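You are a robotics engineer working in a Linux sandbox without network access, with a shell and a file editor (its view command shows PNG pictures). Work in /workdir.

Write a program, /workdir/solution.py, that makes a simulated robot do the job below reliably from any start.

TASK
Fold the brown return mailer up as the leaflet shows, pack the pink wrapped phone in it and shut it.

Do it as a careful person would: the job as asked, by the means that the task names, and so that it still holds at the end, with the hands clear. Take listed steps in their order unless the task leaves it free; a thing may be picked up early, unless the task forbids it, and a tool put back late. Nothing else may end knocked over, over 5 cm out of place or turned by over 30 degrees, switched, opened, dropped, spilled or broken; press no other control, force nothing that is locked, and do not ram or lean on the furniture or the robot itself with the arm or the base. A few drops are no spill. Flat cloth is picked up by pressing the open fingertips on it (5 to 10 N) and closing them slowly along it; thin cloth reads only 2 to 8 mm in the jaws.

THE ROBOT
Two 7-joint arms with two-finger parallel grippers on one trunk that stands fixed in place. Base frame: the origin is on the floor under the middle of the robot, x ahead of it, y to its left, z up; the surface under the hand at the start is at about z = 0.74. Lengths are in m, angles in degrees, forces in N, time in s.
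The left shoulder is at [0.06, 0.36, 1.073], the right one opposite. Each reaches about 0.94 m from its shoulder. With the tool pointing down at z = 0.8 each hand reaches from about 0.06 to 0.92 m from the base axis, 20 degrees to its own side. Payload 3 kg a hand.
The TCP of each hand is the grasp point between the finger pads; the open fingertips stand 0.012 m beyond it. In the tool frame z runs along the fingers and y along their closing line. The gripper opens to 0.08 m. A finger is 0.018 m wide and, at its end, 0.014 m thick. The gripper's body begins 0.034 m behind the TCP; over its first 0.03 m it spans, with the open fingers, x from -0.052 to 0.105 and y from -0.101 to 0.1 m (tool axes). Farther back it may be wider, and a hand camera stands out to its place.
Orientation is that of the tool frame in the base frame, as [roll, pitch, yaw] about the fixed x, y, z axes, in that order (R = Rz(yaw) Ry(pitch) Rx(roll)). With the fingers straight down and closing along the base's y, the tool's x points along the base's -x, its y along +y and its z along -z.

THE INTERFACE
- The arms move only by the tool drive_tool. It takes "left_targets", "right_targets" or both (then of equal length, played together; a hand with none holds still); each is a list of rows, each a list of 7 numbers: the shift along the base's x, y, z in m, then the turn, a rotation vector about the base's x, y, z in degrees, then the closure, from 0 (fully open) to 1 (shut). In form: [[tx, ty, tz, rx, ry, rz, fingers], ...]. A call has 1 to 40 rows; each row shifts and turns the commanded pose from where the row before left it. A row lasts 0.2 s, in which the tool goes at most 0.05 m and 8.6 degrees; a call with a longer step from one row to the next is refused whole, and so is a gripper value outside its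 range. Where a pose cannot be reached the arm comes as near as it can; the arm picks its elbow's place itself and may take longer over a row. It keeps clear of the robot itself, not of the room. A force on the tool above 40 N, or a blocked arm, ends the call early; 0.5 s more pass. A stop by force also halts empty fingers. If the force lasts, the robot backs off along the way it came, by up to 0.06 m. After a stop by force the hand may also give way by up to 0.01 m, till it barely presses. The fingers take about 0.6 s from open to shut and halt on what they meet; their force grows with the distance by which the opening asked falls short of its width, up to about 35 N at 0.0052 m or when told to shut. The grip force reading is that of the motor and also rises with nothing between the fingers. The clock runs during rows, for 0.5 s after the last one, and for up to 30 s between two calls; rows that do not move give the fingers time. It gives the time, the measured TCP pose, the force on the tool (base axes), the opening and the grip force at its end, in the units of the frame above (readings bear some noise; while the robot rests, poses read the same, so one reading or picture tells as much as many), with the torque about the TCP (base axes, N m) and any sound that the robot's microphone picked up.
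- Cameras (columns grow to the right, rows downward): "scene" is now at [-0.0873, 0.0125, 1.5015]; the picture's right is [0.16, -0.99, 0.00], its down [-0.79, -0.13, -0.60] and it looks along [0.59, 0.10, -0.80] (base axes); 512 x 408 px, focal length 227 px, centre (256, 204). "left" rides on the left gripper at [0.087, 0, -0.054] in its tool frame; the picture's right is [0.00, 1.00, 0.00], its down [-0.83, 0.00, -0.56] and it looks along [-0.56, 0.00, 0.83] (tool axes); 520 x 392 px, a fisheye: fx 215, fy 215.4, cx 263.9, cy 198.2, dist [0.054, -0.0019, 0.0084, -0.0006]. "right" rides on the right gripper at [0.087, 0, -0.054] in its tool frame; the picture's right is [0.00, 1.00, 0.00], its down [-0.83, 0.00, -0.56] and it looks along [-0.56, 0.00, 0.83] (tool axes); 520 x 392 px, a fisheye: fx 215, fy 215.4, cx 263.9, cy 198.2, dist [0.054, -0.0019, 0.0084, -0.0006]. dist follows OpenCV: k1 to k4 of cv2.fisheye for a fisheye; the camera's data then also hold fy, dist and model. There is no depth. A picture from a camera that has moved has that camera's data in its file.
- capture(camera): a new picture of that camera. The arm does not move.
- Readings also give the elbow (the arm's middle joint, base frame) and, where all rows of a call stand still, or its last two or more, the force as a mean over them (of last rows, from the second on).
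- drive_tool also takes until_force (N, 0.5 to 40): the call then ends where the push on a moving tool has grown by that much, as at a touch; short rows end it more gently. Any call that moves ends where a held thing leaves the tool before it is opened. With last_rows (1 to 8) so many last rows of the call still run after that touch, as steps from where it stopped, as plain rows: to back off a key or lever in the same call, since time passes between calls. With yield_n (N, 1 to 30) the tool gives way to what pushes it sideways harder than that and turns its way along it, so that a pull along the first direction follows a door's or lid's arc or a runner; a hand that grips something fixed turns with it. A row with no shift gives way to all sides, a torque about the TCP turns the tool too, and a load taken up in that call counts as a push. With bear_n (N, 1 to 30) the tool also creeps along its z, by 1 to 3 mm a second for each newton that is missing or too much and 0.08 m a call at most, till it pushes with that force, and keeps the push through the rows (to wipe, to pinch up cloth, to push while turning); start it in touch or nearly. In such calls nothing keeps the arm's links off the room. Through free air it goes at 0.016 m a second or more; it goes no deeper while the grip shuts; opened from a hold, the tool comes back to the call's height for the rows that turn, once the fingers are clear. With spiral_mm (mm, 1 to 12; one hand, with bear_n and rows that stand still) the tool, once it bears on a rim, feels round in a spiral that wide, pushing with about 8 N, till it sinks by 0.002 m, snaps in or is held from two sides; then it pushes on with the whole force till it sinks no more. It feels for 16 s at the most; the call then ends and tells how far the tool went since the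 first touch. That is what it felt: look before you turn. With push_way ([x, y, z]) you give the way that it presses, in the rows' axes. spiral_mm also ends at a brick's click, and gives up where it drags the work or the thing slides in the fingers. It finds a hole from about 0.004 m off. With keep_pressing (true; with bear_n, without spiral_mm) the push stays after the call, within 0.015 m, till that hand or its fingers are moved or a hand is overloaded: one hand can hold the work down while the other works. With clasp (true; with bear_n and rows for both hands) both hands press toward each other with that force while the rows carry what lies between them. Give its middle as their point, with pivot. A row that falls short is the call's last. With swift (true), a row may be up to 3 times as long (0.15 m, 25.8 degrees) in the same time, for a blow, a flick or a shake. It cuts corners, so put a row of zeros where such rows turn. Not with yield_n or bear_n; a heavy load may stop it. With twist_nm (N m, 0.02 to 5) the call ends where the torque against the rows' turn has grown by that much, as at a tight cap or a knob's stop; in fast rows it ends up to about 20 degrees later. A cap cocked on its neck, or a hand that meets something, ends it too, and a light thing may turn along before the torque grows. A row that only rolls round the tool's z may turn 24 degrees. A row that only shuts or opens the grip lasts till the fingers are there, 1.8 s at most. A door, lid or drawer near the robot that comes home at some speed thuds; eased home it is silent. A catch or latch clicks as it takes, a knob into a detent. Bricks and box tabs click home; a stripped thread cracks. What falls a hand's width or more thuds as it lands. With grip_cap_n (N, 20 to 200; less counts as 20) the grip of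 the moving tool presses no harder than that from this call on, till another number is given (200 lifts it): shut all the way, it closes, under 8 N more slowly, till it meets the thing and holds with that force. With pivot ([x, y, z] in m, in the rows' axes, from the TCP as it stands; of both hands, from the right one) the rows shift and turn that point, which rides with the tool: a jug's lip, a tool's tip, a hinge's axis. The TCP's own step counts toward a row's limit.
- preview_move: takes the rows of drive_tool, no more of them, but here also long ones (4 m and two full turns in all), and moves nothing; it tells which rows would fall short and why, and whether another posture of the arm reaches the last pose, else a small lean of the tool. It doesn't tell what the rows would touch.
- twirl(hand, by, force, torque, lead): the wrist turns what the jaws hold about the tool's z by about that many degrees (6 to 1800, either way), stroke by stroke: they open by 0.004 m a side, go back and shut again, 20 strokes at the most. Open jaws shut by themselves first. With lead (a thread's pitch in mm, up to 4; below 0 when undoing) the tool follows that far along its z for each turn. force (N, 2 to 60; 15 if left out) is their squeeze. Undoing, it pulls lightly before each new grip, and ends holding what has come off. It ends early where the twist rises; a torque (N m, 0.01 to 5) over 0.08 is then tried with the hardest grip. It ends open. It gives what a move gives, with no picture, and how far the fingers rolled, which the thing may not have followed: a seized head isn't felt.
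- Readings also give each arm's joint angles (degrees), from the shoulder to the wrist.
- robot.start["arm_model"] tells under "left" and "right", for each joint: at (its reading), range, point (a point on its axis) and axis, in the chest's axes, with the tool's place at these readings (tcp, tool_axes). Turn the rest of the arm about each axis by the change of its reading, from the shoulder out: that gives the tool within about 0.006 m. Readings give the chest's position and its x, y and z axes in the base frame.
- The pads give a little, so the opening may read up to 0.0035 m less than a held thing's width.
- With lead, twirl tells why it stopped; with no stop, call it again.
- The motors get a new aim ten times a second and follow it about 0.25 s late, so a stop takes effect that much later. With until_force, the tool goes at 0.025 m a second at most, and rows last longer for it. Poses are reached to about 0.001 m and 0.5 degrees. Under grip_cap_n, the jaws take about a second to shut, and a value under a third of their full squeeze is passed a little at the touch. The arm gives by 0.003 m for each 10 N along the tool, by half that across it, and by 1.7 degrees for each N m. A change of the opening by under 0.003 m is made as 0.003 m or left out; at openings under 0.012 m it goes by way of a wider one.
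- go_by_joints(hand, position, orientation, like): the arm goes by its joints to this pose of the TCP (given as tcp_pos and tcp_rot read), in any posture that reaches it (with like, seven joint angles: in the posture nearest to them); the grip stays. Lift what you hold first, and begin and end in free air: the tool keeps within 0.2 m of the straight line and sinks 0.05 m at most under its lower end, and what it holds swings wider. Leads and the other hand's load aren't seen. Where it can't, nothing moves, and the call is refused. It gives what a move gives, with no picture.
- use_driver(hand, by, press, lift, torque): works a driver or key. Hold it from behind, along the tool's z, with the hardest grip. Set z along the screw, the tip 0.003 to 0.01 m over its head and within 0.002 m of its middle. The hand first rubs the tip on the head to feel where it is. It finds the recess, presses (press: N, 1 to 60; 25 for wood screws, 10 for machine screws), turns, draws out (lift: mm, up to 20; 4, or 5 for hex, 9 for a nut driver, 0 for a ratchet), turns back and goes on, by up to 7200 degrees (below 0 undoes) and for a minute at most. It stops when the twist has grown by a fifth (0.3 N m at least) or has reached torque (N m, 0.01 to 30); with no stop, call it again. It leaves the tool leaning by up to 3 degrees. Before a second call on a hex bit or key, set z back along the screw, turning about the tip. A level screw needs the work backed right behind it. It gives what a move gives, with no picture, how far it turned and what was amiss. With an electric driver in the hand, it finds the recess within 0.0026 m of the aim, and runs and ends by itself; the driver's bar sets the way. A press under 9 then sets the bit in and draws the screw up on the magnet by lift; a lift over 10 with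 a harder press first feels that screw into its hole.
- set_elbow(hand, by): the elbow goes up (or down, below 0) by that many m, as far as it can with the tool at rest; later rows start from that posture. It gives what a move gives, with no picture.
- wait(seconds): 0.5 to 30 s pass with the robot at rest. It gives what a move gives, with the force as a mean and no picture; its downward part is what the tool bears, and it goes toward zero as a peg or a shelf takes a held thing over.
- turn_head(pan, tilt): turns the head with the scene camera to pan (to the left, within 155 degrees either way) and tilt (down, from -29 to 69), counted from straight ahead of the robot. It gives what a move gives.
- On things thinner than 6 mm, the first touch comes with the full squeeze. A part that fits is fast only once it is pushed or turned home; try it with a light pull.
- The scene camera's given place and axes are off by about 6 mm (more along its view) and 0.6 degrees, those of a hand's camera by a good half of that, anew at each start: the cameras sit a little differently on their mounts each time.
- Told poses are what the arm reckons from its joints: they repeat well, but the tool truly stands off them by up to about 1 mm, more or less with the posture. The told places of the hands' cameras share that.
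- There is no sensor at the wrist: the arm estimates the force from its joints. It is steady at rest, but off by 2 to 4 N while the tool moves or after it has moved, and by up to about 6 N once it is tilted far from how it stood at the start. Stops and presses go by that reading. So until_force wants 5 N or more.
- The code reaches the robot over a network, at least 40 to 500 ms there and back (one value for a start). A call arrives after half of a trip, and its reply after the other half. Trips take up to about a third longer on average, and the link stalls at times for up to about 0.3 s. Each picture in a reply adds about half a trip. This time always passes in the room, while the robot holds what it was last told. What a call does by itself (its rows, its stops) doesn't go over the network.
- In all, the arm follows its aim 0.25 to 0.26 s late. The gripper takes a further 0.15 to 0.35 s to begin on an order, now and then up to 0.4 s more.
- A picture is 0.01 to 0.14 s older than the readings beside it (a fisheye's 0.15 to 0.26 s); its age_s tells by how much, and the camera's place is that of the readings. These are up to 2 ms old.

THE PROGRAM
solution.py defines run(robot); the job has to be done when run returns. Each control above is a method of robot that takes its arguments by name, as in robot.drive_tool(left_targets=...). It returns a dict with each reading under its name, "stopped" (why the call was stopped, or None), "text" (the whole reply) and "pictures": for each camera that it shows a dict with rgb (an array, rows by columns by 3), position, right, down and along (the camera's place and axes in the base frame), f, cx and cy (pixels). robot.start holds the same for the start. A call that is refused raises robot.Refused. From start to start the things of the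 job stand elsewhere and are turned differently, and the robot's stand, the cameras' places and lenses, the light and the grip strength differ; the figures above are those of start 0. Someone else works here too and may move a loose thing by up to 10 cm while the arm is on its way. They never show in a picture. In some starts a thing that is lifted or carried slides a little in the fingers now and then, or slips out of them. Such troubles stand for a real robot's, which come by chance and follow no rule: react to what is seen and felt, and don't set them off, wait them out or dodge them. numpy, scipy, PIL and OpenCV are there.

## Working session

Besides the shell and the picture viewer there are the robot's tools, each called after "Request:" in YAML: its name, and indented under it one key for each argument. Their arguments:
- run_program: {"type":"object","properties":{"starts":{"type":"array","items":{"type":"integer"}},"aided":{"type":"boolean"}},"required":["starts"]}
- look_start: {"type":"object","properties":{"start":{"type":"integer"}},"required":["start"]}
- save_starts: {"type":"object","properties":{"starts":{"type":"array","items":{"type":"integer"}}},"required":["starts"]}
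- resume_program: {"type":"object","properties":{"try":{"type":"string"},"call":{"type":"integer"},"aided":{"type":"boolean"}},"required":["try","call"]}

Start 0 reads:
t: 0.0
left_tcp_pos: [0.5527, 0.3578, 1.0411]
left_tcp_rot: [180.0, 0.0, 180.0]
left_ft_force: [0.0, 0.0, 0.0]
left_wrist_torque: [0.0, 0.0, 0.0]
left_gripper_width: 0.08
left_grasp_force: 0.0
left_joint angles: [1.7, -7.4, -1.4, 131.8, -0.2, 55.6, 0.4]
left_elbow: [0.1012, 0.361, 1.397]
right_tcp_pos: [0.6279, -0.137, 1.0318]
right_tcp_rot: [-180.0, 0.0, 180.0]
right_ft_force: [0.0, 0.0, 0.0]
right_wrist_torque: [0.0, 0.0, 0.0]
right_gripper_width: 0.08
right_grasp_force: 0.1
right_joint angles: [15.9, 12.7, 6.0, 108.0, -1.6, 59.4, 22.5]
right_elbow: [0.201, -0.3109, 1.363]
chest position: [-0.0, -0.0001, 1.0731]
chest axes: [[1.0, 0.0, 0.0], [0.0, 1.0, 0.0], [0.0, 0.0, 1.0]]
head pan, tilt: [9.2, 53.0]
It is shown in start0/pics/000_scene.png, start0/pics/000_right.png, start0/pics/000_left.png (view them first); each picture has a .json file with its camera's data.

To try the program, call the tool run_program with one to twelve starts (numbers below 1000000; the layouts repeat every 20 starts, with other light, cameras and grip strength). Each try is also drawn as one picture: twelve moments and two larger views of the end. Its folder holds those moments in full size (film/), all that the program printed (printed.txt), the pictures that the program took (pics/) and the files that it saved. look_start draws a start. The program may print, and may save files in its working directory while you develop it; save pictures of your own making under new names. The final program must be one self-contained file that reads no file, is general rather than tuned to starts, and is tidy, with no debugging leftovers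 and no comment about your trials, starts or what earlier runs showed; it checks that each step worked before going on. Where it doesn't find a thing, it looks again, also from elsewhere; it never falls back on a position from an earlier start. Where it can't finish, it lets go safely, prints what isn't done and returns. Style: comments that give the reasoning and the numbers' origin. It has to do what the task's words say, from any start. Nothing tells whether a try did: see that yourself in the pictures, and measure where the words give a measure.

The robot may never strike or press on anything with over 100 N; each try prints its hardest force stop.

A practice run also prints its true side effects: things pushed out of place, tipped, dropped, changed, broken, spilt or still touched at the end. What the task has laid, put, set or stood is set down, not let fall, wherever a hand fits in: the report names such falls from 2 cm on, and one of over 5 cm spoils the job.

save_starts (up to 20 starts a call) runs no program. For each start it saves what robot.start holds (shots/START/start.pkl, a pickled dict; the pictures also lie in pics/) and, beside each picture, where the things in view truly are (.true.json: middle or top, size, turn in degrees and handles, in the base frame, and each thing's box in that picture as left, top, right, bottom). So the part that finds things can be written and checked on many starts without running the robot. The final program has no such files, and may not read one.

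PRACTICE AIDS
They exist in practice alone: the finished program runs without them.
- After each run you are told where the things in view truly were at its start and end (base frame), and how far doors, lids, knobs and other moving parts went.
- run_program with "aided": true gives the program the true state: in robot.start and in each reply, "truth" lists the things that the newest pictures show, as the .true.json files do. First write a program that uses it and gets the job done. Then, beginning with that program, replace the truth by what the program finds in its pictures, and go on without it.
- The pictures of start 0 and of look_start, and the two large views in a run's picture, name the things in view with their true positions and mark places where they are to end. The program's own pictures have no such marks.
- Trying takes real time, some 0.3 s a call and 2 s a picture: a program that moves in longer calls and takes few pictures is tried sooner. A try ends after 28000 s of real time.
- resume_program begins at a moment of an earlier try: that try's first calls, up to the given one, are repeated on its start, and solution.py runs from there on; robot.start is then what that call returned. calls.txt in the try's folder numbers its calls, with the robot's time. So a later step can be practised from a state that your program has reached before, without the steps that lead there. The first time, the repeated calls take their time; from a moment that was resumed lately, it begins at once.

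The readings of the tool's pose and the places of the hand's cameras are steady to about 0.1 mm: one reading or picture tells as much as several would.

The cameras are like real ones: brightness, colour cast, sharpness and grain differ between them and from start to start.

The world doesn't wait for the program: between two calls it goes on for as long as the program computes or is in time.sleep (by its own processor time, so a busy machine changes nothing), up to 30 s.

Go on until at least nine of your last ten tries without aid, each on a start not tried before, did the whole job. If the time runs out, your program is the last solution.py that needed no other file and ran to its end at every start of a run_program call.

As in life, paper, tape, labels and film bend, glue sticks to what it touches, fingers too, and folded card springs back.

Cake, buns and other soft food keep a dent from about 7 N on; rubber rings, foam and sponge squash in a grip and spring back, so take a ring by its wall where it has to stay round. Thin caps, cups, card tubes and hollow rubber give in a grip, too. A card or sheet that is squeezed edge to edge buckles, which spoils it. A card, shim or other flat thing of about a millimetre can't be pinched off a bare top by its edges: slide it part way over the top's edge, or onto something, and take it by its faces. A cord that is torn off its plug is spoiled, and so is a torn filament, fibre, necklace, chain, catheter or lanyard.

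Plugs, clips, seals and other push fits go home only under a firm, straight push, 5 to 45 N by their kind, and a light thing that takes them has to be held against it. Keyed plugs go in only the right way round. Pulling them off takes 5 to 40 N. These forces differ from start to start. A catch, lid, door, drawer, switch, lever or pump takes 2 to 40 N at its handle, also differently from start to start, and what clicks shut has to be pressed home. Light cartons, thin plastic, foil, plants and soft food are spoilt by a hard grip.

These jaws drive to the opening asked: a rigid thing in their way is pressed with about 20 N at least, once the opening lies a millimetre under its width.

```bash
cd /workdir; ls -laR . | head -50; for f in start0/pics/*.json; do echo $f; cat $f; echo; done; nproc; free -g; python3 -c "import cv2, numpy, scipy; print(cv2.__version__, numpy.__version__, scipy.__version__)"
```

```text
.:
total 16
drwxr-xr-x  4 agent agent 4096 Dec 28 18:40 .
drwxr-xr-x 22 root  root  4096 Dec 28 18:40 ..
drwxr-xr-x  2 agent agent 4096 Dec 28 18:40 pics
drwxr-xr-x  3 agent agent 4096 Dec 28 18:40 start0

./pics:
total 8
drwxr-xr-x 2 agent agent 4096 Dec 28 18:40 .
drwxr-xr-x 4 agent agent 4096 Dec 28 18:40 ..

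./start0:
total 12
drwxr-xr-x 3 agent agent 4096 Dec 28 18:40 .
drwxr-xr-x 4 agent agent 4096 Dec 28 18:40 ..
drwxr-xr-x 2 agent agent 4096 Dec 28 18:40 pics

./start0/pics:
total 988
drwxr-xr-x 2 agent agent   4096 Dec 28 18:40 .
drwxr-xr-x 3 agent agent   4096 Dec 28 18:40 ..
-rw-r--r-- 1 agent agent    267 Jan  1  1970 000_left.json
-rw-r--r-- 1 agent agent 320977 Jan  1  1970 000_left.png
-rw-r--r-- 1 agent agent    272 Jan  1  1970 000_right.json
-rw-r--r-- 1 agent agent 288705 Jan  1  1970 000_right.png
-rw-r--r-- 1 agent agent    197 Jan  1  1970 000_scene.json
-rw-r--r-- 1 agent agent 373116 Jan  1  1970 000_scene.png
start0/pics/000_left.json
{"position": [0.465, 0.3579, 1.095], "right": [-0.0009, 1.0, 0.0013], "down": [0.827, 0.0001, 0.5623], "along": [0.5623, 0.0016, -0.827], "f": 215.0, "cx": 263.9, "cy": 198.2, "fy": 215.4, "dist": [0.054, -0.0019, 0.0084, -0.0006], "model": "fisheye", "age_s": 0.231}
start0/pics/000_right.json
{"position": [0.5418, -0.1363, 1.0842], "right": [-0.0006, 1.0, 0.0004], "down": [0.8266, 0.0003, 0.5628], "along": [0.5628, 0.0007, -0.8266], "f": 215.0, "cx": 263.9, "cy": 198.2, "fy": 215.4, "dist": [0.054, -0.0019, 0.0084, -0.0006], "model": "fisheye", "age_s": 0.237}
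start0/pics/000_scene.json
{"position": [-0.0873, 0.0125, 1.5015], "right": [0.1603, -0.9871, 0.0], "down": [-0.7881, -0.128, -0.602], "along": [0.5943, 0.0965, -0.7985], "f": 227.2, "cx": 256.0, "cy": 204.0, "age_s": 0.125}
2
               total        used        free      shared  buff/cache   available
Mem:               3           0           3           0           0           3
Swap:              0           0           0
4.12.0 2.3.5 1.16.1
```

View /workdir/start0/pics/000_scene.png

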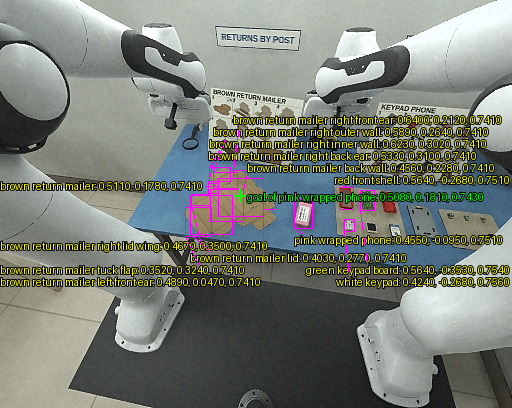

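View /workdir/start0/pics/000_right.png

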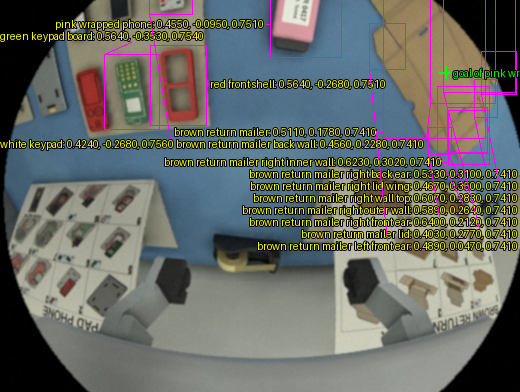

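View /workdir/start0/pics/000_left.png

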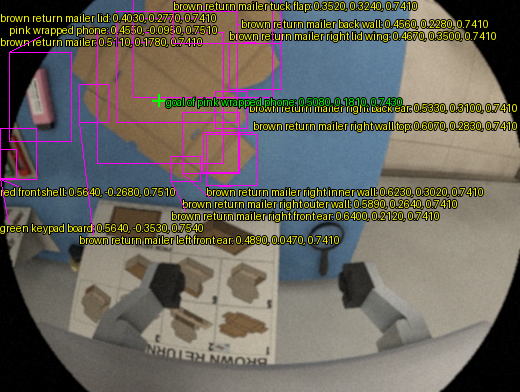

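Request:
save_starts:
  starts: [0,1,2,3,4,5,6,7,8,9,10,11,12,13,14,15,16,17,18,19]

```text
shots/0: start.pkl, pics/000_scene.true.json, pics/000_right.true.json, pics/000_left.true.json
shots/1: start.pkl, pics/000_scene.true.json, pics/000_right.true.json, pics/000_left.true.json
shots/2: start.pkl, pics/000_scene.true.json, pics/000_right.true.json, pics/000_left.true.json
shots/3: start.pkl, pics/000_scene.true.json, pics/000_right.true.json, pics/000_left.true.json
shots/4: start.pkl, pics/000_scene.true.json, pics/000_right.true.json, pics/000_left.true.json
shots/5: start.pkl, pics/000_scene.true.json, pics/000_right.true.json, pics/000_left.true.json
shots/6: start.pkl, pics/000_scene.true.json, pics/000_right.true.json, pics/000_left.true.json
shots/7: start.pkl, pics/000_scene.true.json, pics/000_right.true.json, pics/000_left.true.json
shots/8: start.pkl, pics/000_scene.true.json, pics/000_right.true.json, pics/000_left.true.json
shots/9: start.pkl, pics/000_scene.true.json, pics/000_right.true.json, pics/000_left.true.json
shots/10: start.pkl, pics/000_scene.true.json, pics/000_right.true.json, pics/000_left.true.json
shots/11: start.pkl, pics/000_scene.true.json, pics/000_right.true.json, pics/000_left.true.json
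shots/12: start.pkl, pics/000_scene.true.json, pics/000_right.true.json, pics/000_left.true.json
shots/13: start.pkl, pics/000_scene.true.json, pics/000_right.true.json, pics/000_left.true.json
shots/14: start.pkl, pics/000_scene.true.json, pics/000_right.true.json, pics/000_left.true.json
shots/15: start.pkl, pics/000_scene.true.json, pics/000_right.true.json, pics/000_left.true.json
shots/16: start.pkl, pics/000_scene.true.json, pics/000_right.true.json, pics/000_left.true.json
shots/17: start.pkl, pics/000_scene.true.json, pics/000_right.true.json, pics/000_left.true.json
shots/18: start.pkl, pics/000_scene.true.json, pics/000_right.true.json, pics/000_left.true.json
shots/19: start.pkl, pics/000_scene.true.json, pics/000_right.true.json, pics/000_left.true.json
```

```bash
cd /workdir; ls -R shots/0; cat shots/0/pics/000_scene.true.json | python3 -m json.tool | tr -d '\n ' | sed 's/},/},\n/g'; echo; python3 -c "
import pickle
s=pickle.load(open('shots/0/start.pkl','rb'))
for k,v in s.items():
    if k=='pictures':
        for c,p in v.items(): print(c,{a:(b if a!='rgb' else b.shape) for a,b in p.items()})
    else: print(k,':',v)
"
```

```text
shots/0:
pics
start.pkl

shots/0/pics:
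000_left.json
000_left.png
000_left.true.json
000_right.json
000_right.png
000_right.true.json
000_scene.json
000_scene.png
000_scene.true.json
{"time_s":0.0,"things":[{"name":"brownreturnmailer","centre":[0.511,0.178,0.741],"size":[0.186,0.103,0.003],"yaw":48.0,"tilt":0,"foot_top_z":[0.74,0.743],"box":[218,178,263,216]},
{"name":"pinkwrappedphone","centre":[0.455,-0.095,0.751],"size":[0.126,0.056,0.022],"yaw":-7.0,"tilt":0,"foot_top_z":[0.74,0.762],"box":[294,199,312,228]},
{"name":"brownreturnmailerinside","top":[0.508,0.181,0.743],"size":[0.142,0.076],"yaw":48.0},
{"name":"brownreturnmailerrightbackear","centre":[0.533,0.31,0.741],"handles":[[0.547,0.32,0.741]],"moves":"turns","axis":[0.74,-0.67,0.0],"pivot":[0.516,0.295,0.741],"now":0.0,"shut_open":[90.0,0.0],"box":[208,183,218,193]},
{"name":"brownreturnmailerrightlidwing","centre":[0.467,0.35,0.741],"handles":[[0.467,0.367,0.741]],"moves":"turns","axis":[0.74,-0.67,0.0],"pivot":[0.459,0.337,0.741],"now":0.0,"shut_open":[90.0,0.0],"box":[191,194,210,205]},
{"name":"brownreturnmailerrightinnerwall","centre":[0.623,0.302,0.741],"handles":[[0.633,0.312,0.741]],"moves":"turns","axis":[0.74,-0.67,0.0],"pivot":[0.609,0.286,0.741],"now":0.0,"shut_open":[90.0,0.0],"box":[209,167,230,181]},
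{"name":"brownreturnmailerrightwalltop","centre":[0.607,0.283,0.741],"moves":"turns","axis":[0.74,-0.67,0.0],"pivot":[0.604,0.281,0.741],"now":0.0,"shut_open":[90.0,0.0]},
{"name":"redfrontshell","centre":[0.564,-0.268,0.751],"size":[0.05,0.112,0.012],"yaw":-90.0,"tilt":0,"foot_top_z":[0.745,0.756],"box":[339,187,353,209]},
{"name":"brownreturnmailerrightouterwall","centre":[0.589,0.264,0.741],"moves":"turns","axis":[0.74,-0.67,0.0],"pivot":[0.574,0.247,0.741],"now":-0.0,"shut_open":[90.0,0.0],"box":[213,172,237,188]},
{"name":"brownreturnmailerbackwall","centre":[0.456,0.228,0.741],"moves":"turns","axis":[0.67,0.74,0.0],"pivot":[0.473,0.213,0.741],"now":-0.0,"shut_open":[90.0,0.0],"box":[210,189,243,221]},
{"name":"brownreturnmailerrightfrontear","centre":[0.64,0.212,0.741],"handles":[[0.649,0.228,0.741]],"moves":"turns","axis":[0.74,-0.67,0.0],"pivot":[0.627,0.195,0.741],"now":-0.0,"shut_open":[90.0,0.0],"box":[233,170,245,178]},
{"name":"brownreturnmailerlid","centre":[0.403,0.277,0.741],"moves":"turns","axis":[0.67,0.74,0.0],"pivot":[0.44,0.243,0.741],"now":-0.0,"shut_open":[90.0,0.0],"box":[190,195,232,234]},
{"name":"greenkeypadboard","centre":[0.564,-0.353,0.754],"size":[0.045,0.107,0.002],"yaw":-90.0,"tilt":0,"foot_top_z":[0.753,0.755],"box":[360,190,374,210]},
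{"name":"brownreturnmailertuckflap","centre":[0.352,0.324,0.741],"handles":[[0.344,0.331,0.741]],"moves":"turns","axis":[0.67,0.74,0.0],"pivot":[0.366,0.311,0.741],"now":-0.0,"shut_open":[90.0,0.0],"box":[185,207,211,236]},
{"name":"whitekeypad","centre":[0.424,-0.268,0.756],"size":[0.035,0.046,0.005],"yaw":-90.0,"tilt":0,"foot_top_z":[0.753,0.758],"box":[344,219,354,231]},
{"name":"brownreturnmailerleftfrontear","centre":[0.489,0.047,0.741],"handles":[[0.475,0.037,0.741]],"moves":"turns","axis":[-0.74,0.67,0.0],"pivot":[0.506,0.062,0.741],"now":-0.0,"shut_open":[90.0,0.0],"box":[263,198,275,209]}]}
stopped : None
text : t: 0.0
left_tcp_pos: [0.5527, 0.3578, 1.0411]
left_tcp_rot: [180.0, 0.0, 180.0]
left_ft_force: [0.0, 0.0, 0.0]
left_wrist_torque: [0.0, 0.0, 0.0]
left_gripper_width: 0.08
left_grasp_force: 0.0
left_joint angles: [1.7, -7.4, -1.4, 131.8, -0.2, 55.6, 0.4]
left_elbow: [0.1012, 0.361, 1.397]
right_tcp_pos: [0.6279, -0.137, 1.0318]
right_tcp_rot: [-180.0, 0.0, 180.0]
right_ft_force: [0.0, 0.0, 0.0]
right_wrist_torque: [0.0, 0.0, 0.0]
right_gripper_width: 0.08
right_grasp_force: 0.1
right_joint angles: [15.9, 12.7, 6.0, 108.0, -1.6, 59.4, 22.5]
right_elbow: [0.201, -0.3109, 1.363]
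chest position: [-0.0, -0.0001, 1.0731]
chest axes: [[1.0, 0.0, 0.0], [0.0, 1.0, 0.0], [0.0, 0.0, 1.0]]
head pan, tilt: [9.2, 53.0]
t : 0.0
left_tcp_pos : [0.5527, 0.3578, 1.0411]
left_tcp_rot : [180.0, 0.0, 180.0]
left_ft_force : [0.0, 0.0, 0.0]
left_wrist_torque : [0.0, 0.0, 0.0]
left_gripper_width : 0.08
left_grasp_force : 0.0
left_joint angles : [1.7, -7.4, -1.4, 131.8, -0.2, 55.6, 0.4]
left_elbow : [0.1012, 0.361, 1.397]
right_tcp_pos : [0.6279, -0.137, 1.0318]
right_tcp_rot : [-180.0, 0.0, 180.0]
right_ft_force : [0.0, 0.0, 0.0]
right_wrist_torque : [0.0, 0.0, 0.0]
right_gripper_width : 0.08
right_grasp_force : 0.1
right_joint angles : [15.9, 12.7, 6.0, 108.0, -1.6, 59.4, 22.5]
right_elbow : [0.201, -0.3109, 1.363]
chest position : [-0.0, -0.0001, 1.0731]
chest axes : [[1.0, 0.0, 0.0], [0.0, 1.0, 0.0], [0.0, 0.0, 1.0]]
head pan, tilt : [9.2, 53.0]
scene {'position': array([-0.0873,  0.0125,  1.5015]), 'right': array([ 0.1603, -0.9871,  0.    ]), 'down': array([-0.7881, -0.128 , -0.602 ]), 'along': array([ 0.5943,  0.0965, -0.7985]), 'f': 227.2, 'cx': 256.0, 'cy': 204.0, 'age_s': 0.125, 'rgb': (408, 512, 3)}
right {'position': array([ 0.5418, -0.1363,  1.0842]), 'right': array([-6.e-04,  1.e+00,  4.e-04]), 'down': array([8.266e-01, 3.000e-04, 5.628e-01]), 'along': array([ 5.628e-01,  7.000e-04, -8.266e-01]), 'f': 215.0, 'cx': 263.9, 'cy': 198.2, 'fy': 215.4, 'dist': array([ 0.054 , -0.0019,  0.0084, -0.0006]), 'model': 'fisheye', 'age_s': 0.237, 'rgb': (392, 520, 3)}
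left {'position': array([0.465 , 0.3579, 1.095 ]), 'right': array([-9.0e-04,  1.0e+00,  1.3e-03]), 'down': array([8.270e-01, 1.000e-04, 5.623e-01]), 'along': array([ 0.5623,  0.0016, -0.827 ]), 'f': 215.0, 'cx': 263.9, 'cy': 198.2, 'fy': 215.4, 'dist': array([ 0.054 , -0.0019,  0.0084, -0.0006]), 'model': 'fisheye', 'age_s': 0.231, 'rgb': (392, 520, 3)}
arm_model : {'left': {'at': [1.67, -7.36, -1.41, 131.76, -0.22, 55.59, 0.38], 'range': [[-164.0, 164.0], [-99.0, 99.0], [-164.0, 164.0], [6.0, 174.0], [-164.0, 164.0], [-33.0, 179.0], [-209.0, 119.0]], 'point': [[0.06, 0.36, 0.0], [0.06, 0.36, 0.0], [0.0195, 0.3612, 0.3134], [0.1013, 0.3608, 0.324], [0.4648, 0.3586, 0.1751], [0.4648, 0.3586, 0.1751], [0.5528, 0.358, 0.0681]], 'axis': [[0.0, 0.0, -1.0], [0.0292, 0.9996, 0.0], [0.1281, -0.0037, -0.9918], [0.0047, 1.0, -0.0032], [-0.8251, 0.0057, 0.5649], [0.0069, 1.0, 0.0], [-0.0002, 0.0, 1.0]], 'slides': [False, False, False, False, False, False, False], 'tcp': [0.5528, 0.358, -0.0319], 'tool_axes': [[-1.0, 0.0003, -0.0002], [0.0003, 1.0, 0.0], [0.0002, 0.0, -1.0]]}, 'right': {'at': [15.88, 12.68, 5.97, 108.0, -1.58, 59.38, 22.55], 'range': [[-164.0, 164.0], [-99.0, 99.0], [-164.0, 164.0], [6.0, 174.0], [-164.0, 164.0], [-33.0, 179.0], [-209.0, 119.0]], 'point': [[0.06, -0.36, 0.0], [0.06, -0.36, 0.0], [0.1267, -0.341, 0.3083], [0.2014, -0.3109, 0.2903], [0.5464, -0.1705, 0.1658], [0.5464, -0.1705, 0.1658], [0.6278, -0.1369, 0.0588]], 'axis': [[0.0, 0.0, 1.0], [-0.2736, 0.9619, 0.0], [0.2111, 0.06, 0.9756], [-0.3697, 0.9289, 0.0228], [0.7953, 0.329, -0.5091], [-0.3828, 0.9238, -0.0009], [0.0006, -0.0007, -1.0]], 'slides': [False, False, False, False, False, False, False], 'tcp': [0.6278, -0.137, -0.0412], 'tool_axes': [[-1.0, 0.0007, -0.0006], [0.0007, 1.0, -0.0007], [0.0006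, -0.0007, -1.0]]}}
```

```bash
cd /workdir; mkdir -p tmp; cat > tmp/mont.py <<'E'
import pickle, numpy as np, cv2, json
ims=[]
for i in range(20):
    s=pickle.load(open(f'shots/{i}/start.pkl','rb'))
    im=s['pictures']['scene']['rgb'][60:280,100:512]
    im=cv2.cvtColor(im,cv2.COLOR_RGB2BGR).copy()
    cv2.putText(im,str(i),(5,20),0,0.7,(0,0,255),2)
    ims.append(im)
    T={}
    for c in ['scene','left','right']:
        for t in json.load(open(f'shots/{i}/pics/000_{c}.true.json'))['things']: T[t['name']]=t
    m=T.get('brown return mailer'); p=T.get('pink wrapped phone')
    print(i,m['centre'],m['size'],m['yaw'],'|',p and (p['centre'],p['size'],p['yaw']), s['head pan, tilt'], s['left_tcp_pos'], s['right_tcp_pos'], s['chest position'])
    print('    ',[k for k in T if 'mailer' not in k])
M=np.vstack([np.hstack(ims[r*4:r*4+4]) for r in range(5)])
cv2.imwrite('tmp/mont.png',M)
E
python3 tmp/mont.py
```

```text
0 [0.511, 0.178, 0.741] [0.186, 0.103, 0.003] 48.0 | ([0.455, -0.095, 0.751], [0.126, 0.056, 0.022], -7.0) [9.2, 53.0] [0.5527, 0.3578, 1.0411] [0.6279, -0.137, 1.0318] [-0.0, -0.0001, 1.0731]
     ['pink wrapped phone', 'red front shell', 'green keypad board', 'white keypad']
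1 [0.461, 0.094, 0.741] [0.186, 0.103, 0.003] 118.0 | ([0.529, -0.228, 0.751], [0.126, 0.056, 0.022], 158.0) [-7.6, 53.7] [0.5469, 0.2871, 1.0651] [0.5855, -0.2177, 1.0724] [-0.0, -0.0, 1.0731]
     ['pink wrapped phone', 'red front shell', 'white keypad', 'green keypad board']
2 [0.411, 0.101, 0.741] [0.186, 0.103, 0.003] -28.0 | ([0.456, -0.101, 0.751], [0.126, 0.056, 0.022], 1.0) [3.8, 66.3] [0.5019, 0.3349, 1.0508] [0.5846, -0.1235, 1.0465] [0.0001, -0.0, 1.0731]
     ['pink wrapped phone', 'leaflet', 'red front shell', 'tape dispenser']
3 [0.469, 0.141, 0.741] [0.186, 0.103, 0.003] -39.0 | ([0.502, -0.094, 0.751], [0.126, 0.056, 0.022], 8.0) [2.6, 54.5] [0.5554, 0.3154, 1.0328] [0.6608, -0.1343, 0.9758] [-0.0, 0.0001, 1.073]
     ['pink wrapped phone', 'red front shell', 'green keypad board', 'large parts board']
4 [0.565, 0.133, 0.741] [0.186, 0.103, 0.003] 35.0 | ([0.482, -0.133, 0.751], [0.126, 0.056, 0.022], 158.0) [3.8, 51.6] [0.4659, 0.3257, 1.0517] [0.6225, -0.1986, 1.0795] [0.0001, -0.0, 1.0731]
     ['pink wrapped phone', 'red front shell', 'green keypad board', 'white keypad', 'large parts board']
5 [0.392, 0.106, 0.741] [0.186, 0.103, 0.003] -113.0 | ([0.368, -0.133, 0.751], [0.126, 0.056, 0.022], 164.0) [-4.9, 59.0] [0.4448, 0.279, 0.9728] [0.5028, -0.1809, 1.0288] [0.0, -0.0001, 1.0732]
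     ['pink wrapped phone', 'red front shell', 'white keypad']
6 [0.395, 0.112, 0.741] [0.186, 0.103, 0.003] -115.0 | ([0.407, -0.13, 0.751], [0.126, 0.056, 0.022], 29.0) [3.1, 56.9] [0.589, 0.3455, 1.0608] [0.668, -0.1178, 1.0752] [0.0001, -0.0001, 1.073]
     ['pink wrapped phone', 'leaflet', 'tape dispenser', 'magnifying glass', 'red front shell']
7 [0.461, 0.134, 0.741] [0.186, 0.103, 0.003] -22.0 | ([0.508, -0.07, 0.751], [0.126, 0.056, 0.022], 84.0) [4.7, 53.7] [0.5443, 0.3053, 0.9773] [0.5902, -0.1207, 1.0401] [0.0, 0.0001, 1.0731]
     ['pink wrapped phone', 'leaflet', 'red front shell']
8 [0.449, 0.175, 0.741] [0.186, 0.103, 0.003] -54.0 | ([0.614, -0.053, 0.751], [0.126, 0.056, 0.022], 10.0) [2.6, 52.6] [0.4523, 0.2782, 1.0536] [0.6063, -0.1609, 1.0682] [-0.0001, 0.0, 1.0731]
     ['pink wrapped phone', 'red front shell']
9 [0.415, 0.143, 0.741] [0.186, 0.103, 0.003] 180.0 | ([0.456, -0.147, 0.751], [0.126, 0.056, 0.022], -18.0) [-11.8, 62.6] [0.5298, 0.2917, 1.0593] [0.5614, -0.1927, 1.058] [-0.0001, -0.0, 1.0731]
     ['pink wrapped phone', 'red front shell', 'green keypad board', 'white keypad', 'leaflet', 'large parts board']
10 [0.405, 0.091, 0.741] [0.186, 0.103, 0.003] 21.0 | ([0.396, -0.156, 0.751], [0.126, 0.056, 0.022], -97.0) [-1.7, 56.7] [0.4712, 0.2784, 1.007] [0.5754, -0.1399, 1.0469] [-0.0, -0.0001, 1.0728]
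     ['pink wrapped phone', 'leaflet']
11 [0.435, -0.022, 0.741] [0.186, 0.103, 0.003] -21.0 | ([0.513, -0.213, 0.751], [0.126, 0.056, 0.022], 150.0) [-10.3, 54.8] [0.5034, 0.13, 1.0599] [0.4963, -0.2744, 0.9845] [0.0001, -0.0002, 1.0728]
     ['pink wrapped phone', 'red front shell', 'white keypad', 'green keypad board', 'large parts board', 'small display']
12 [0.493, 0.055, 0.741] [0.186, 0.103, 0.003] -28.0 | ([0.404, -0.122, 0.751], [0.126, 0.056, 0.022], -21.0) [5.4, 54.5] [0.5651, 0.2007, 0.9876] [0.4797, -0.1816, 1.0147] [-0.0002, 0.0, 1.073]
     ['pink wrapped phone', 'white keypad']
13 [0.504, 0.242, 0.741] [0.186, 0.103, 0.003] -57.0 | ([0.4, -0.144, 0.751], [0.126, 0.056, 0.022], 35.0) [-1.5, 63.7] [0.4365, 0.4225, 1.074] [0.5181, -0.065, 0.9762] [-0.0002, 0.0001, 1.073]
     ['pink wrapped phone', 'red front shell', 'white keypad']
14 [0.422, 0.246, 0.741] [0.186, 0.103, 0.003] -151.0 | ([0.46, -0.082, 0.751], [0.126, 0.056, 0.022], -178.0) [6.5, 55.6] [0.4202, 0.3807, 1.0544] [0.4826, -0.0498, 1.021] [0.0001, 0.0001, 1.073]
     ['pink wrapped phone', 'leaflet']
15 [0.594, 0.06, 0.741] [0.186, 0.103, 0.003] 30.0 | ([0.818, -0.062, 0.751], [0.126, 0.056, 0.022], 150.0) [0.6, 46.4] [0.4696, 0.2196, 0.9818] [0.5246, -0.2119, 1.0741] [-0.0002, 0.0, 1.073]
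     ['pink wrapped phone']
16 [0.476, 0.27, 0.741] [0.186, 0.103, 0.003] 1.0 | ([0.369, 0.044, 0.751], [0.126, 0.056, 0.022], 97.0) [19.8, 55.1] [0.4405, 0.4546, 1.0177] [0.538, -0.0094, 1.0232] [-0.0, -0.0, 1.0729]
     ['pink wrapped phone']
17 [0.426, 0.065, 0.741] [0.186, 0.103, 0.003] -17.0 | ([0.539, -0.114, 0.751], [0.126, 0.056, 0.022], 156.0) [-2.8, 54.7] [0.4578, 0.2689, 1.0727] [0.5068, -0.2134, 0.9742] [-0.0, 0.0001, 1.0731]
     ['pink wrapped phone', 'red front shell', 'white keypad', 'green keypad board', 'small display', 'large parts board']
18 [0.59, 0.121, 0.741] [0.186, 0.103, 0.003] 167.0 | ([0.801, -0.131, 0.751], [0.126, 0.056, 0.022], -29.0) [2.7, 47.2] [0.4826, 0.298, 0.9943] [0.5179, -0.1405, 1.0731] [0.0001, -0.0, 1.0731]
     ['pink wrapped phone']
19 [0.358, 0.084, 0.741] [0.186, 0.103, 0.003] -77.0 | ([0.436, -0.154, 0.751], [0.126, 0.056, 0.022], 120.0) [-17.2, 65.9] [0.4949, 0.275, 1.032] [0.651, -0.2347, 1.0123] [-0.0, -0.0, 1.0731]
     ['pink wrapped phone', 'tape dispenser', 'red front shell', 'leaflet', 'green keypad board']
```

View /workdir/tmp/mont.png

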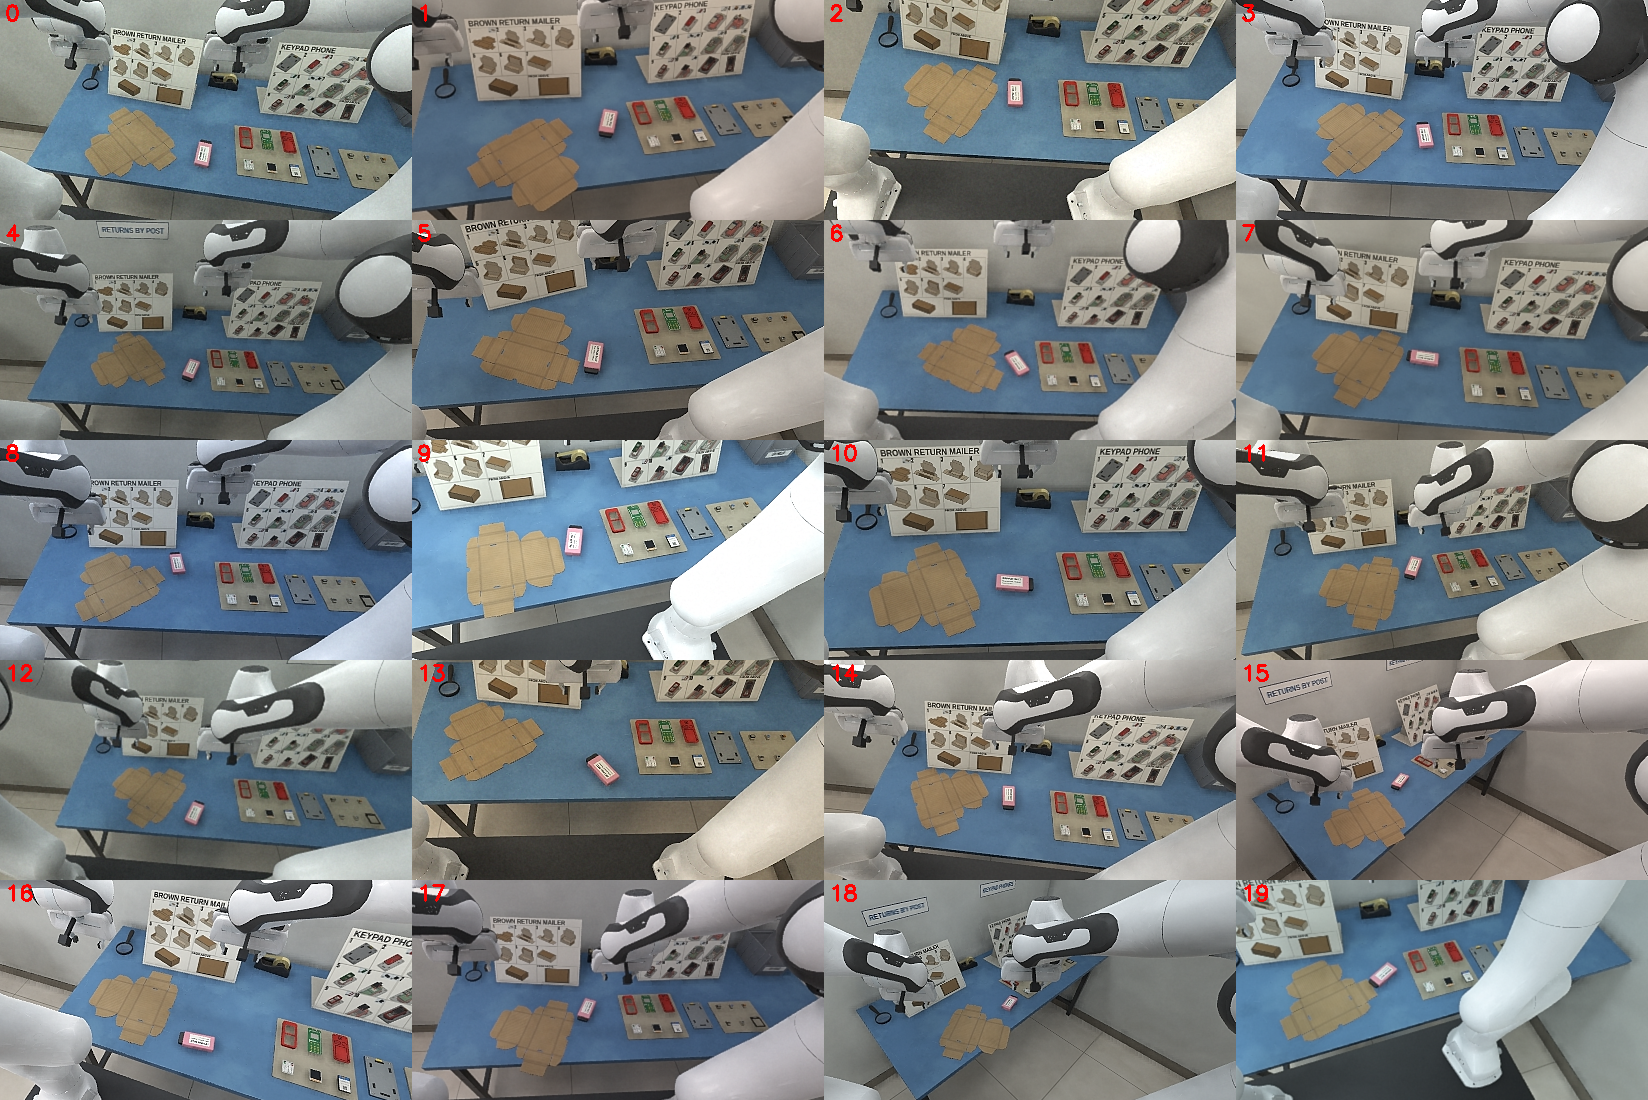

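```bash
cd /workdir; cat > tmp/geo.py <<'E'
import numpy as np, json, collections
D=collections.defaultdict(lambda: collections.defaultdict(list))
for i in range(20):
    T={}
    for c in ['scene','left','right']:
        for t in json.load(open(f'shots/{i}/pics/000_{c}.true.json'))['things']: T[t['name']]=t
    m=T['brown return mailer']; ins=T['brown return mailer inside']
    a=np.radians(m['yaw']); R=np.array([[np.cos(a),-np.sin(a),0],[np.sin(a),np.cos(a),0],[0,0,1]])
    c=np.array(m['centre']); c[2]=0.74
    for k,t in T.items():
        if 'mailer' not in k: continue
        for key in ['centre','pivot','top']:
            if key in t: D[k][key].append(R.T@(np.array(t[key])-c))
        if 'handles' in t: D[k]['handle'].append(R.T@(np.array(t['handles'][0])-c))
        if 'axis' in t: D[k]['axis'].append(R.T@np.array(t['axis'])/1000)
        if 'shut_open' in t: D[k]['so'].append(np.array(t['shut_open'])/1000)
for k in sorted(D):
    print(k)
    for key,v in D[k].items():
        v=np.array(v)*1000
        print('   ',key,len(v),np.round(v.mean(0),1),np.round(v.std(0),1))
E
python3 tmp/geo.py; python3 - <<'E'
import json
for i in (2,6):
  for c in ['scene','left','right']:
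    for t in json.load(open(f'/workdir/shots/{i}/pics/000_{c}.true.json'))['things']:
        if 'mailer' not in t['name']: print(i,c,t)
E
```

```text
brown return mailer
    centre 20 [0. 0. 1.] [0. 0. 0.]
brown return mailer back wall
    centre 14 [-0.  74.4  1. ] [0.4 0.4 0. ]
    pivot 14 [-0.  51.6  1. ] [0.5 0.3 0. ]
    axis 14 [1. 0. 0.] [0. 0. 0.]
    so 14 [90.  0.] [0. 0.]
brown return mailer front wall
    centre 12 [  0.2 -73.6   1. ] [0.4 0.4 0. ]
    pivot 12 [  0.2 -51.3   1. ] [0.4 0.4 0. ]
    axis 12 [-1. -0.  0.] [0. 0. 0.]
    so 12 [90.  0.] [0. 0.]
brown return mailer inside
    top 20 [0.1 4.2 3. ] [0.2 0.4 0. ]
brown return mailer left back ear
    centre 15 [-111.8   72.6    1. ] [0.5 0.6 0. ]
    pivot 15 [-89.9  74.9   1. ] [0.6 0.5 0. ]
    handle 15 [-129.3   68.7    1. ] [0.5 0.7 0. ]
    axis 15 [-0.  1.  0.] [0. 0. 0.]
    so 15 [90.  0.] [0. 0.]
brown return mailer left front ear
    centre 9 [-111.8  -72.4    1. ] [0.6 0.7 0. ]
    pivot 9 [-89.8 -74.5   1. ] [0.5 0.5 0. ]
    handle 9 [-129.2  -68.6    1. ] [0.4 0.7 0. ]
    axis 9 [-0.  1.  0.] [0. 0. 0.]
    so 9 [90.  0.] [0. 0.]
brown return mailer left inner wall
    centre 10 [-166.8   -0.2    1. ] [0.5 0.9 0. ]
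    pivot 10 [-145.1    0.     1. ] [0.3 0.7 0. ]
    handle 10 [-1.811e+02 -1.000e-01  1.000e+00] [0.4 0.8 0. ]
    axis 10 [-0.  1.  0.] [0. 0. 0.]
    so 10 [90.  0.] [0. 0.]
brown return mailer left lid wing
    centre 17 [-97.8 148.3   1. ] [0.7 0.6 0. ]
    pivot 17 [-82.1 144.9   1. ] [0.7 0.5 0. ]
    handle 17 [-110.2  159.4    1. ] [0.7 0.7 0. ]
    axis 17 [-0.  1.  0.] [0. 0. 0.]
    so 17 [90.  0.] [0. 0.]
brown return mailer left outer wall
    centre 13 [-1.16e+02  1.00e-01  1.00e+00] [0.3 0.5 0. ]
    pivot 13 [-93.2   0.    1. ] [0.4 0.7 0. ]
    axis 13 [-0.  1.  0.] [0. 0. 0.]
    so 13 [90.  0.] [0. 0.]
brown return mailer left wall top
    centre 11 [-141.7    0.     1. ] [0.5 0.8 0. ]
    pivot 11 [-138.3   -0.     1. ] [0.4 0.8 0. ]
    axis 11 [-0.  1.  0.] [0. 0. 0.]
    so 11 [90.  0.] [0. 0.]
brown return mailer lid
    centre 17 [ -0.2 146.6   1. ] [0.7 0.3 0. ]
    pivot 17 [ 0.  96.6  1. ] [0.5 0.4 0. ]
    axis 17 [1. 0. 0.] [0. 0. 0.]
    so 17 [90.  0.] [0. 0.]
brown return mailer right back ear
    centre 13 [111.7  73.1   1. ] [0.5 0.5 0. ]
    pivot 13 [89.9 75.2  1. ] [0.5 0.4 0. ]
    handle 13 [129.2  69.1   1. ] [0.5 0.5 0. ]
    axis 13 [ 0. -1.  0.] [0. 0. 0.]
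    so 13 [90.  0.] [0. 0.]
brown return mailer right front ear
    centre 13 [112.1 -72.4   1. ] [0.6 0.6 0. ]
    pivot 13 [ 90.2 -74.5   1. ] [0.4 0.4 0. ]
    handle 13 [129.6 -68.4   1. ] [0.5 0.6 0. ]
    axis 13 [ 0. -1.  0.] [0. 0. 0.]
    so 13 [90.  0.] [0. 0.]
brown return mailer right inner wall
    centre 9 [167.1   0.4   1. ] [0.4 0.7 0. ]
    pivot 9 [145.2   0.3   1. ] [0.4 0.7 0. ]
    handle 9 [181.4   0.2   1. ] [0.5 0.8 0. ]
    axis 9 [ 0. -1.  0.] [0. 0. 0.]
    so 9 [90.  0.] [0. 0.]
brown return mailer right lid wing
    centre 15 [ 97.5 148.5   1. ] [0.9 0.5 0. ]
    pivot 15 [ 82.1 145.2   1. ] [0.8 0.3 0. ]
    handle 15 [109.8 159.6   1. ] [0.8 0.6 0. ]
    axis 15 [ 0. -1.  0.] [0. 0. 0.]
    so 15 [90.  0.] [0. 0.]
brown return mailer right outer wall
    centre 14 [115.9   0.2   1. ] [0.4 0.6 0. ]
    pivot 14 [93.5  0.1  1. ] [0.5 0.5 0. ]
    axis 14 [ 0. -1.  0.] [0. 0. 0.]
    so 14 [90.  0.] [0. 0.]
brown return mailer right wall top
    centre 12 [142.    0.3   1. ] [0.3 0.7 0. ]
    pivot 12 [138.5   0.3   1. ] [0.4 0.7 0. ]
    axis 12 [ 0. -1.  0.] [0. 0. 0.]
    so 12 [90.  0.] [0. 0.]
brown return mailer tuck flap
    centre 17 [2.000e-01 2.155e+02 1.000e+00] [1.1 0.4 0. ]
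    pivot 17 [-1.000e-01  1.962e+02  1.000e+00] [1.1 0.3 0. ]
    handle 17 [-1.000e-01  2.266e+02  1.000e+00] [1.2 0.3 0. ]
    axis 17 [1. 0. 0.] [0. 0. 0.]
    so 17 [90.  0.] [0. 0.]
2 scene {'name': 'pink wrapped phone', 'centre': [0.456, -0.101, 0.751], 'size': [0.126, 0.056, 0.022], 'yaw': 1.0, 'tilt': 0, 'foot_top_z': [0.74, 0.762], 'box': [283, 138, 299, 167]}
2 scene {'name': 'leaflet', 'centre': [0.726, 0.158, 0.873], 'size': [0.42, 0.193, 0.265], 'yaw': -99.0, 'tilt': 0, 'foot_top_z': [0.74, 1.005], 'box': [174, 20, 287, 125]}
2 scene {'name': 'red front shell', 'centre': [0.464, -0.318, 0.751], 'size': [0.05, 0.112, 0.012], 'yaw': -90.0, 'tilt': 0, 'foot_top_z': [0.745, 0.756], 'box': [339, 141, 356, 167]}
2 scene {'name': 'tape dispenser', 'centre': [0.81, -0.23, 0.776], 'size': [0.15, 0.058, 0.072], 'yaw': -98.0, 'tilt': 0, 'foot_top_z': [0.74, 0.812], 'box': [302, 74, 337, 98]}
2 left {'name': 'pink wrapped phone', 'centre': [0.456, -0.101, 0.751], 'size': [0.126, 0.056, 0.022], 'yaw': 1.0, 'tilt': 0, 'foot_top_z': [0.74, 0.762], 'box': [28, 79, 84, 155]}
2 left {'name': 'leaflet', 'centre': [0.726, 0.158, 0.873], 'size': [0.42, 0.193, 0.265], 'yaw': -99.0, 'tilt': 0, 'foot_top_z': [0.74, 1.005], 'box': [42, 172, 285, 362]}
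2 left {'name': 'red front shell', 'centre': [0.464, -0.318, 0.751], 'size': [0.05, 0.112, 0.012], 'yaw': -90.0, 'tilt': 0, 'foot_top_z': [0.745, 0.756], 'box': [2, 108, 29, 160]}
2 left {'name': 'tape dispenser', 'centre': [0.81, -0.23, 0.776], 'size': [0.15, 0.058, 0.072], 'yaw': -98.0, 'tilt': 0, 'foot_top_z': [0.74, 0.812], 'box': [55, 227, 79, 258]}
2 right {'name': 'pink wrapped phone', 'centre': [0.456, -0.101, 0.751], 'size': [0.126, 0.056, 0.022], 'yaw': 1.0, 'tilt': 0, 'foot_top_z': [0.74, 0.762], 'box': [259, -3, 308, 83]}
2 right {'name': 'leaflet', 'centre': [0.726, 0.158, 0.873], 'size': [0.42, 0.193, 0.265], 'yaw': -99.0, 'tilt': 0, 'foot_top_z': [0.74, 1.005], 'box': [289, 128, 512, 348]}
2 right {'name': 'red front shell', 'centre': [0.464, -0.318, 0.751], 'size': [0.05, 0.112, 0.012], 'yaw': -90.0, 'tilt': 0, 'foot_top_z': [0.745, 0.756], 'box': [108, 16, 175, 99]}
2 right {'name': 'tape dispenser', 'centre': [0.81, -0.23, 0.776], 'size': [0.15, 0.058, 0.072], 'yaw': -98.0, 'tilt': 0, 'foot_top_z': [0.74, 0.812], 'box': [182, 211, 252, 254]}
6 scene {'name': 'pink wrapped phone', 'centre': [0.407, -0.13, 0.751], 'size': [0.126, 0.056, 0.022], 'yaw': 29.0, 'tilt': 0, 'foot_top_z': [0.74, 0.762], 'box': [280, 190, 306, 217]}
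6 scene {'name': 'leaflet', 'centre': [0.776, 0.212, 0.873], 'size': [0.42, 0.193, 0.265], 'yaw': -90.0, 'tilt': 0, 'foot_top_z': [0.74, 1.005], 'box': [171, 89, 264, 158]}
6 scene {'name': 'tape dispenser', 'centre': [0.81, -0.18, 0.776], 'size': [0.15, 0.058, 0.072], 'yaw': -98.0, 'tilt': 0, 'foot_top_z': [0.74, 0.812], 'box': [282, 129, 311, 146]}
6 scene {'name': 'magnifying glass', 'centre': [0.76, 0.51, 0.749], 'size': [0.19, 0.083, 0.018], 'yaw': -173.0, 'tilt': 0, 'foot_top_z': [0.74, 0.758], 'handles': [[0.807, 0.516, 0.749]], 'box': [156, 132, 174, 158]}
6 scene {'name': 'red front shell', 'centre': [0.464, -0.268, 0.751], 'size': [0.05, 0.112, 0.012], 'yaw': -90.0, 'tilt': 0, 'foot_top_z': [0.745, 0.756], 'box': [315, 182, 330, 204]}
6 left {'name': 'pink wrapped phone', 'centre': [0.407, -0.13, 0.751], 'size': [0.126, 0.056, 0.022], 'yaw': 29.0, 'tilt': 0, 'foot_top_z': [0.74, 0.762], 'box': [9, 15, 75, 107]}
6 left {'name': 'leaflet', 'centre': [0.776, 0.212, 0.873], 'size': [0.42, 0.193, 0.265], 'yaw': -90.0, 'tilt': 0, 'foot_top_z': [0.74, 1.005], 'box': [65, 169, 325, 343]}
6 left {'name': 'tape dispenser', 'centre': [0.81, -0.18, 0.776], 'size': [0.15, 0.058, 0.072], 'yaw': -98.0, 'tilt': 0, 'foot_top_z': [0.74, 0.812], 'box': [53, 206, 99, 243]}
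6 left {'name': 'magnifying glass', 'centre': [0.76, 0.51, 0.749], 'size': [0.19, 0.083, 0.018], 'yaw': -173.0, 'tilt': 0, 'foot_top_z': [0.74, 0.758], 'handles': [[0.807, 0.516, 0.749]], 'box': [320, 162, 361, 237]}
6 left {'name': 'red front shell', 'centre': [0.464, -0.268, 0.751], 'size': [0.05, 0.112, 0.012], 'yaw': -90.0, 'tilt': 0, 'foot_top_z': [0.745, 0.756], 'box': [5, 85, 29, 129]}
6 right {'name': 'pink wrapped phone', 'centre': [0.407, -0.13, 0.751], 'size': [0.126, 0.056, 0.022], 'yaw': 29.0, 'tilt': 0, 'foot_top_z': [0.74, 0.762], 'box': [207, -66, 288, 8]}
6 right {'name': 'leaflet', 'centre': [0.776, 0.212, 0.873], 'size': [0.42, 0.193, 0.265], 'yaw': -90.0, 'tilt': 0, 'foot_top_z': [0.74, 1.005], 'box': [312, 124, 526, 306]}
6 right {'name': 'tape dispenser', 'centre': [0.81, -0.18, 0.776], 'size': [0.15, 0.058, 0.072], 'yaw': -98.0, 'tilt': 0, 'foot_top_z': [0.74, 0.812], 'box': [199, 169, 272, 215]}
6 right {'name': 'magnifying glass', 'centre': [0.76, 0.51, 0.749], 'size': [0.19, 0.083, 0.018], 'yaw': -173.0, 'tilt': 0, 'foot_top_z': [0.74, 0.758], 'handles': [[0.807, 0.516, 0.749]], 'box': [482, 139, 505, 171]}
6 right {'name': 'red front shell', 'centre': [0.464, -0.268, 0.751], 'size': [0.05, 0.112, 0.012], 'yaw': -90.0, 'tilt': 0, 'foot_top_z': [0.745, 0.756], 'box': [134, -29, 201, 49]}
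```

```bash
cd /workdir; mkdir -p dev; cat > dev/lib0.py <<'E'
import numpy as np, cv2, json, pickle
from scipy.spatial.transform import Rotation as Rot

def rpy2R(r): return Rot.from_euler('xyz', r, degrees=True).as_matrix()
def R2rpy(R): return Rot.from_matrix(R).as_euler('xyz', degrees=True)
def unit(v):
    v=np.asarray(v,float); return v/np.linalg.norm(v)
def toolR(z, x):
    z=unit(z); x=np.asarray(x,float); x=unit(x-z*(x@z)); return np.column_stack([x,np.cross(z,x),z])
def Rz(a): return Rot.from_euler('z',a,degrees=True).as_matrix()
def Ry(a): return Rot.from_euler('y',a,degrees=True).as_matrix()
def Rx(a): return Rot.from_euler('x',a,degrees=True).as_matrix()

class Bot:
    def __init__(s, robot):
        s.r=robot; s.last=robot.start; s.g={'left':0.0,'right':0.0}
    def pose(s,h): return np.array(s.last[h+'_tcp_pos']), rpy2R(s.last[h+'_tcp_rot'])
    def rows(s,p0,R0,p1,R1,g,v=0.045,w=8.0,n=None):
        d=np.asarray(p1)-p0; rv=Rot.from_matrix(R1@R0.T).as_rotvec(degrees=True)
        n=max(n or 1,int(np.ceil(max(np.linalg.norm(d)/v,np.linalg.norm(rv)/w))))
        return [[*map(float,d/n),*map(float,rv/n),float(g)] for _ in range(n)]
    def go(s,h,p,R=None,g=None,v=0.045,**kw):
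        p0,R0=s.pose(h)
        if R is None: R=R0
        if g is not None: s.g[h]=g
        rows=s.rows(p0,R0,p,R,s.g[h],v)
        for i in range(0,len(rows),40):
            s.last=s.r.drive_tool(**{h+'_targets':rows[i:i+40]},**kw)
        return s.last
E
cat > dev/e1.py <<'E'
def run(robot):
    b=Bot(robot)
    T={t['name']:t for t in robot.start['truth']} if isinstance(robot.start.get('truth'),list) else robot.start.get('truth')
    print(type(robot.start.get('truth')), list(T)[:5])
    # leaflet of start 6
    for y in (0.36,0.26,0.16,0.06):
        for (x,z) in ((0.60,0.99),(0.58,0.90)):
            along=unit([1,0,-0.45])
            R=Ry(-(np.degrees(np.arctan2(along[0],-along[2]))-34))@toolR([0,0,-1],[-1,0,0])
            cam=np.array([x+0.03,y,z+0.01])
            p=cam-R@np.array([0.087,0,-0.054])
            r=b.go('left',p,R)
            print(r['text'])
            print(r['pictures'].keys())
            c=robot.capture(camera='left')
    print(c['text'])
    b.go('left',[0.45,0.11,1.0],toolR([0,0,-1],[-1,0,0]))
    R=Ry(34)@toolR([0,0,-1],[-1,0,0])
    for cam in ([0.42,0.1,1.05],[0.42,0.1,0.95],[0.33,0.0,0.89],[0.44,0.22,0.89],[0.53,0.06,0.89],[0.33,0.15,0.89]):
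        r=b.go('left',np.array(cam)-R@np.array([0.087,0,-0.054]),R)
        c=robot.capture(camera='left')
        print(c['text'])
E
cat dev/lib0.py dev/e1.py > solution.py
```

```text
(no output)
```

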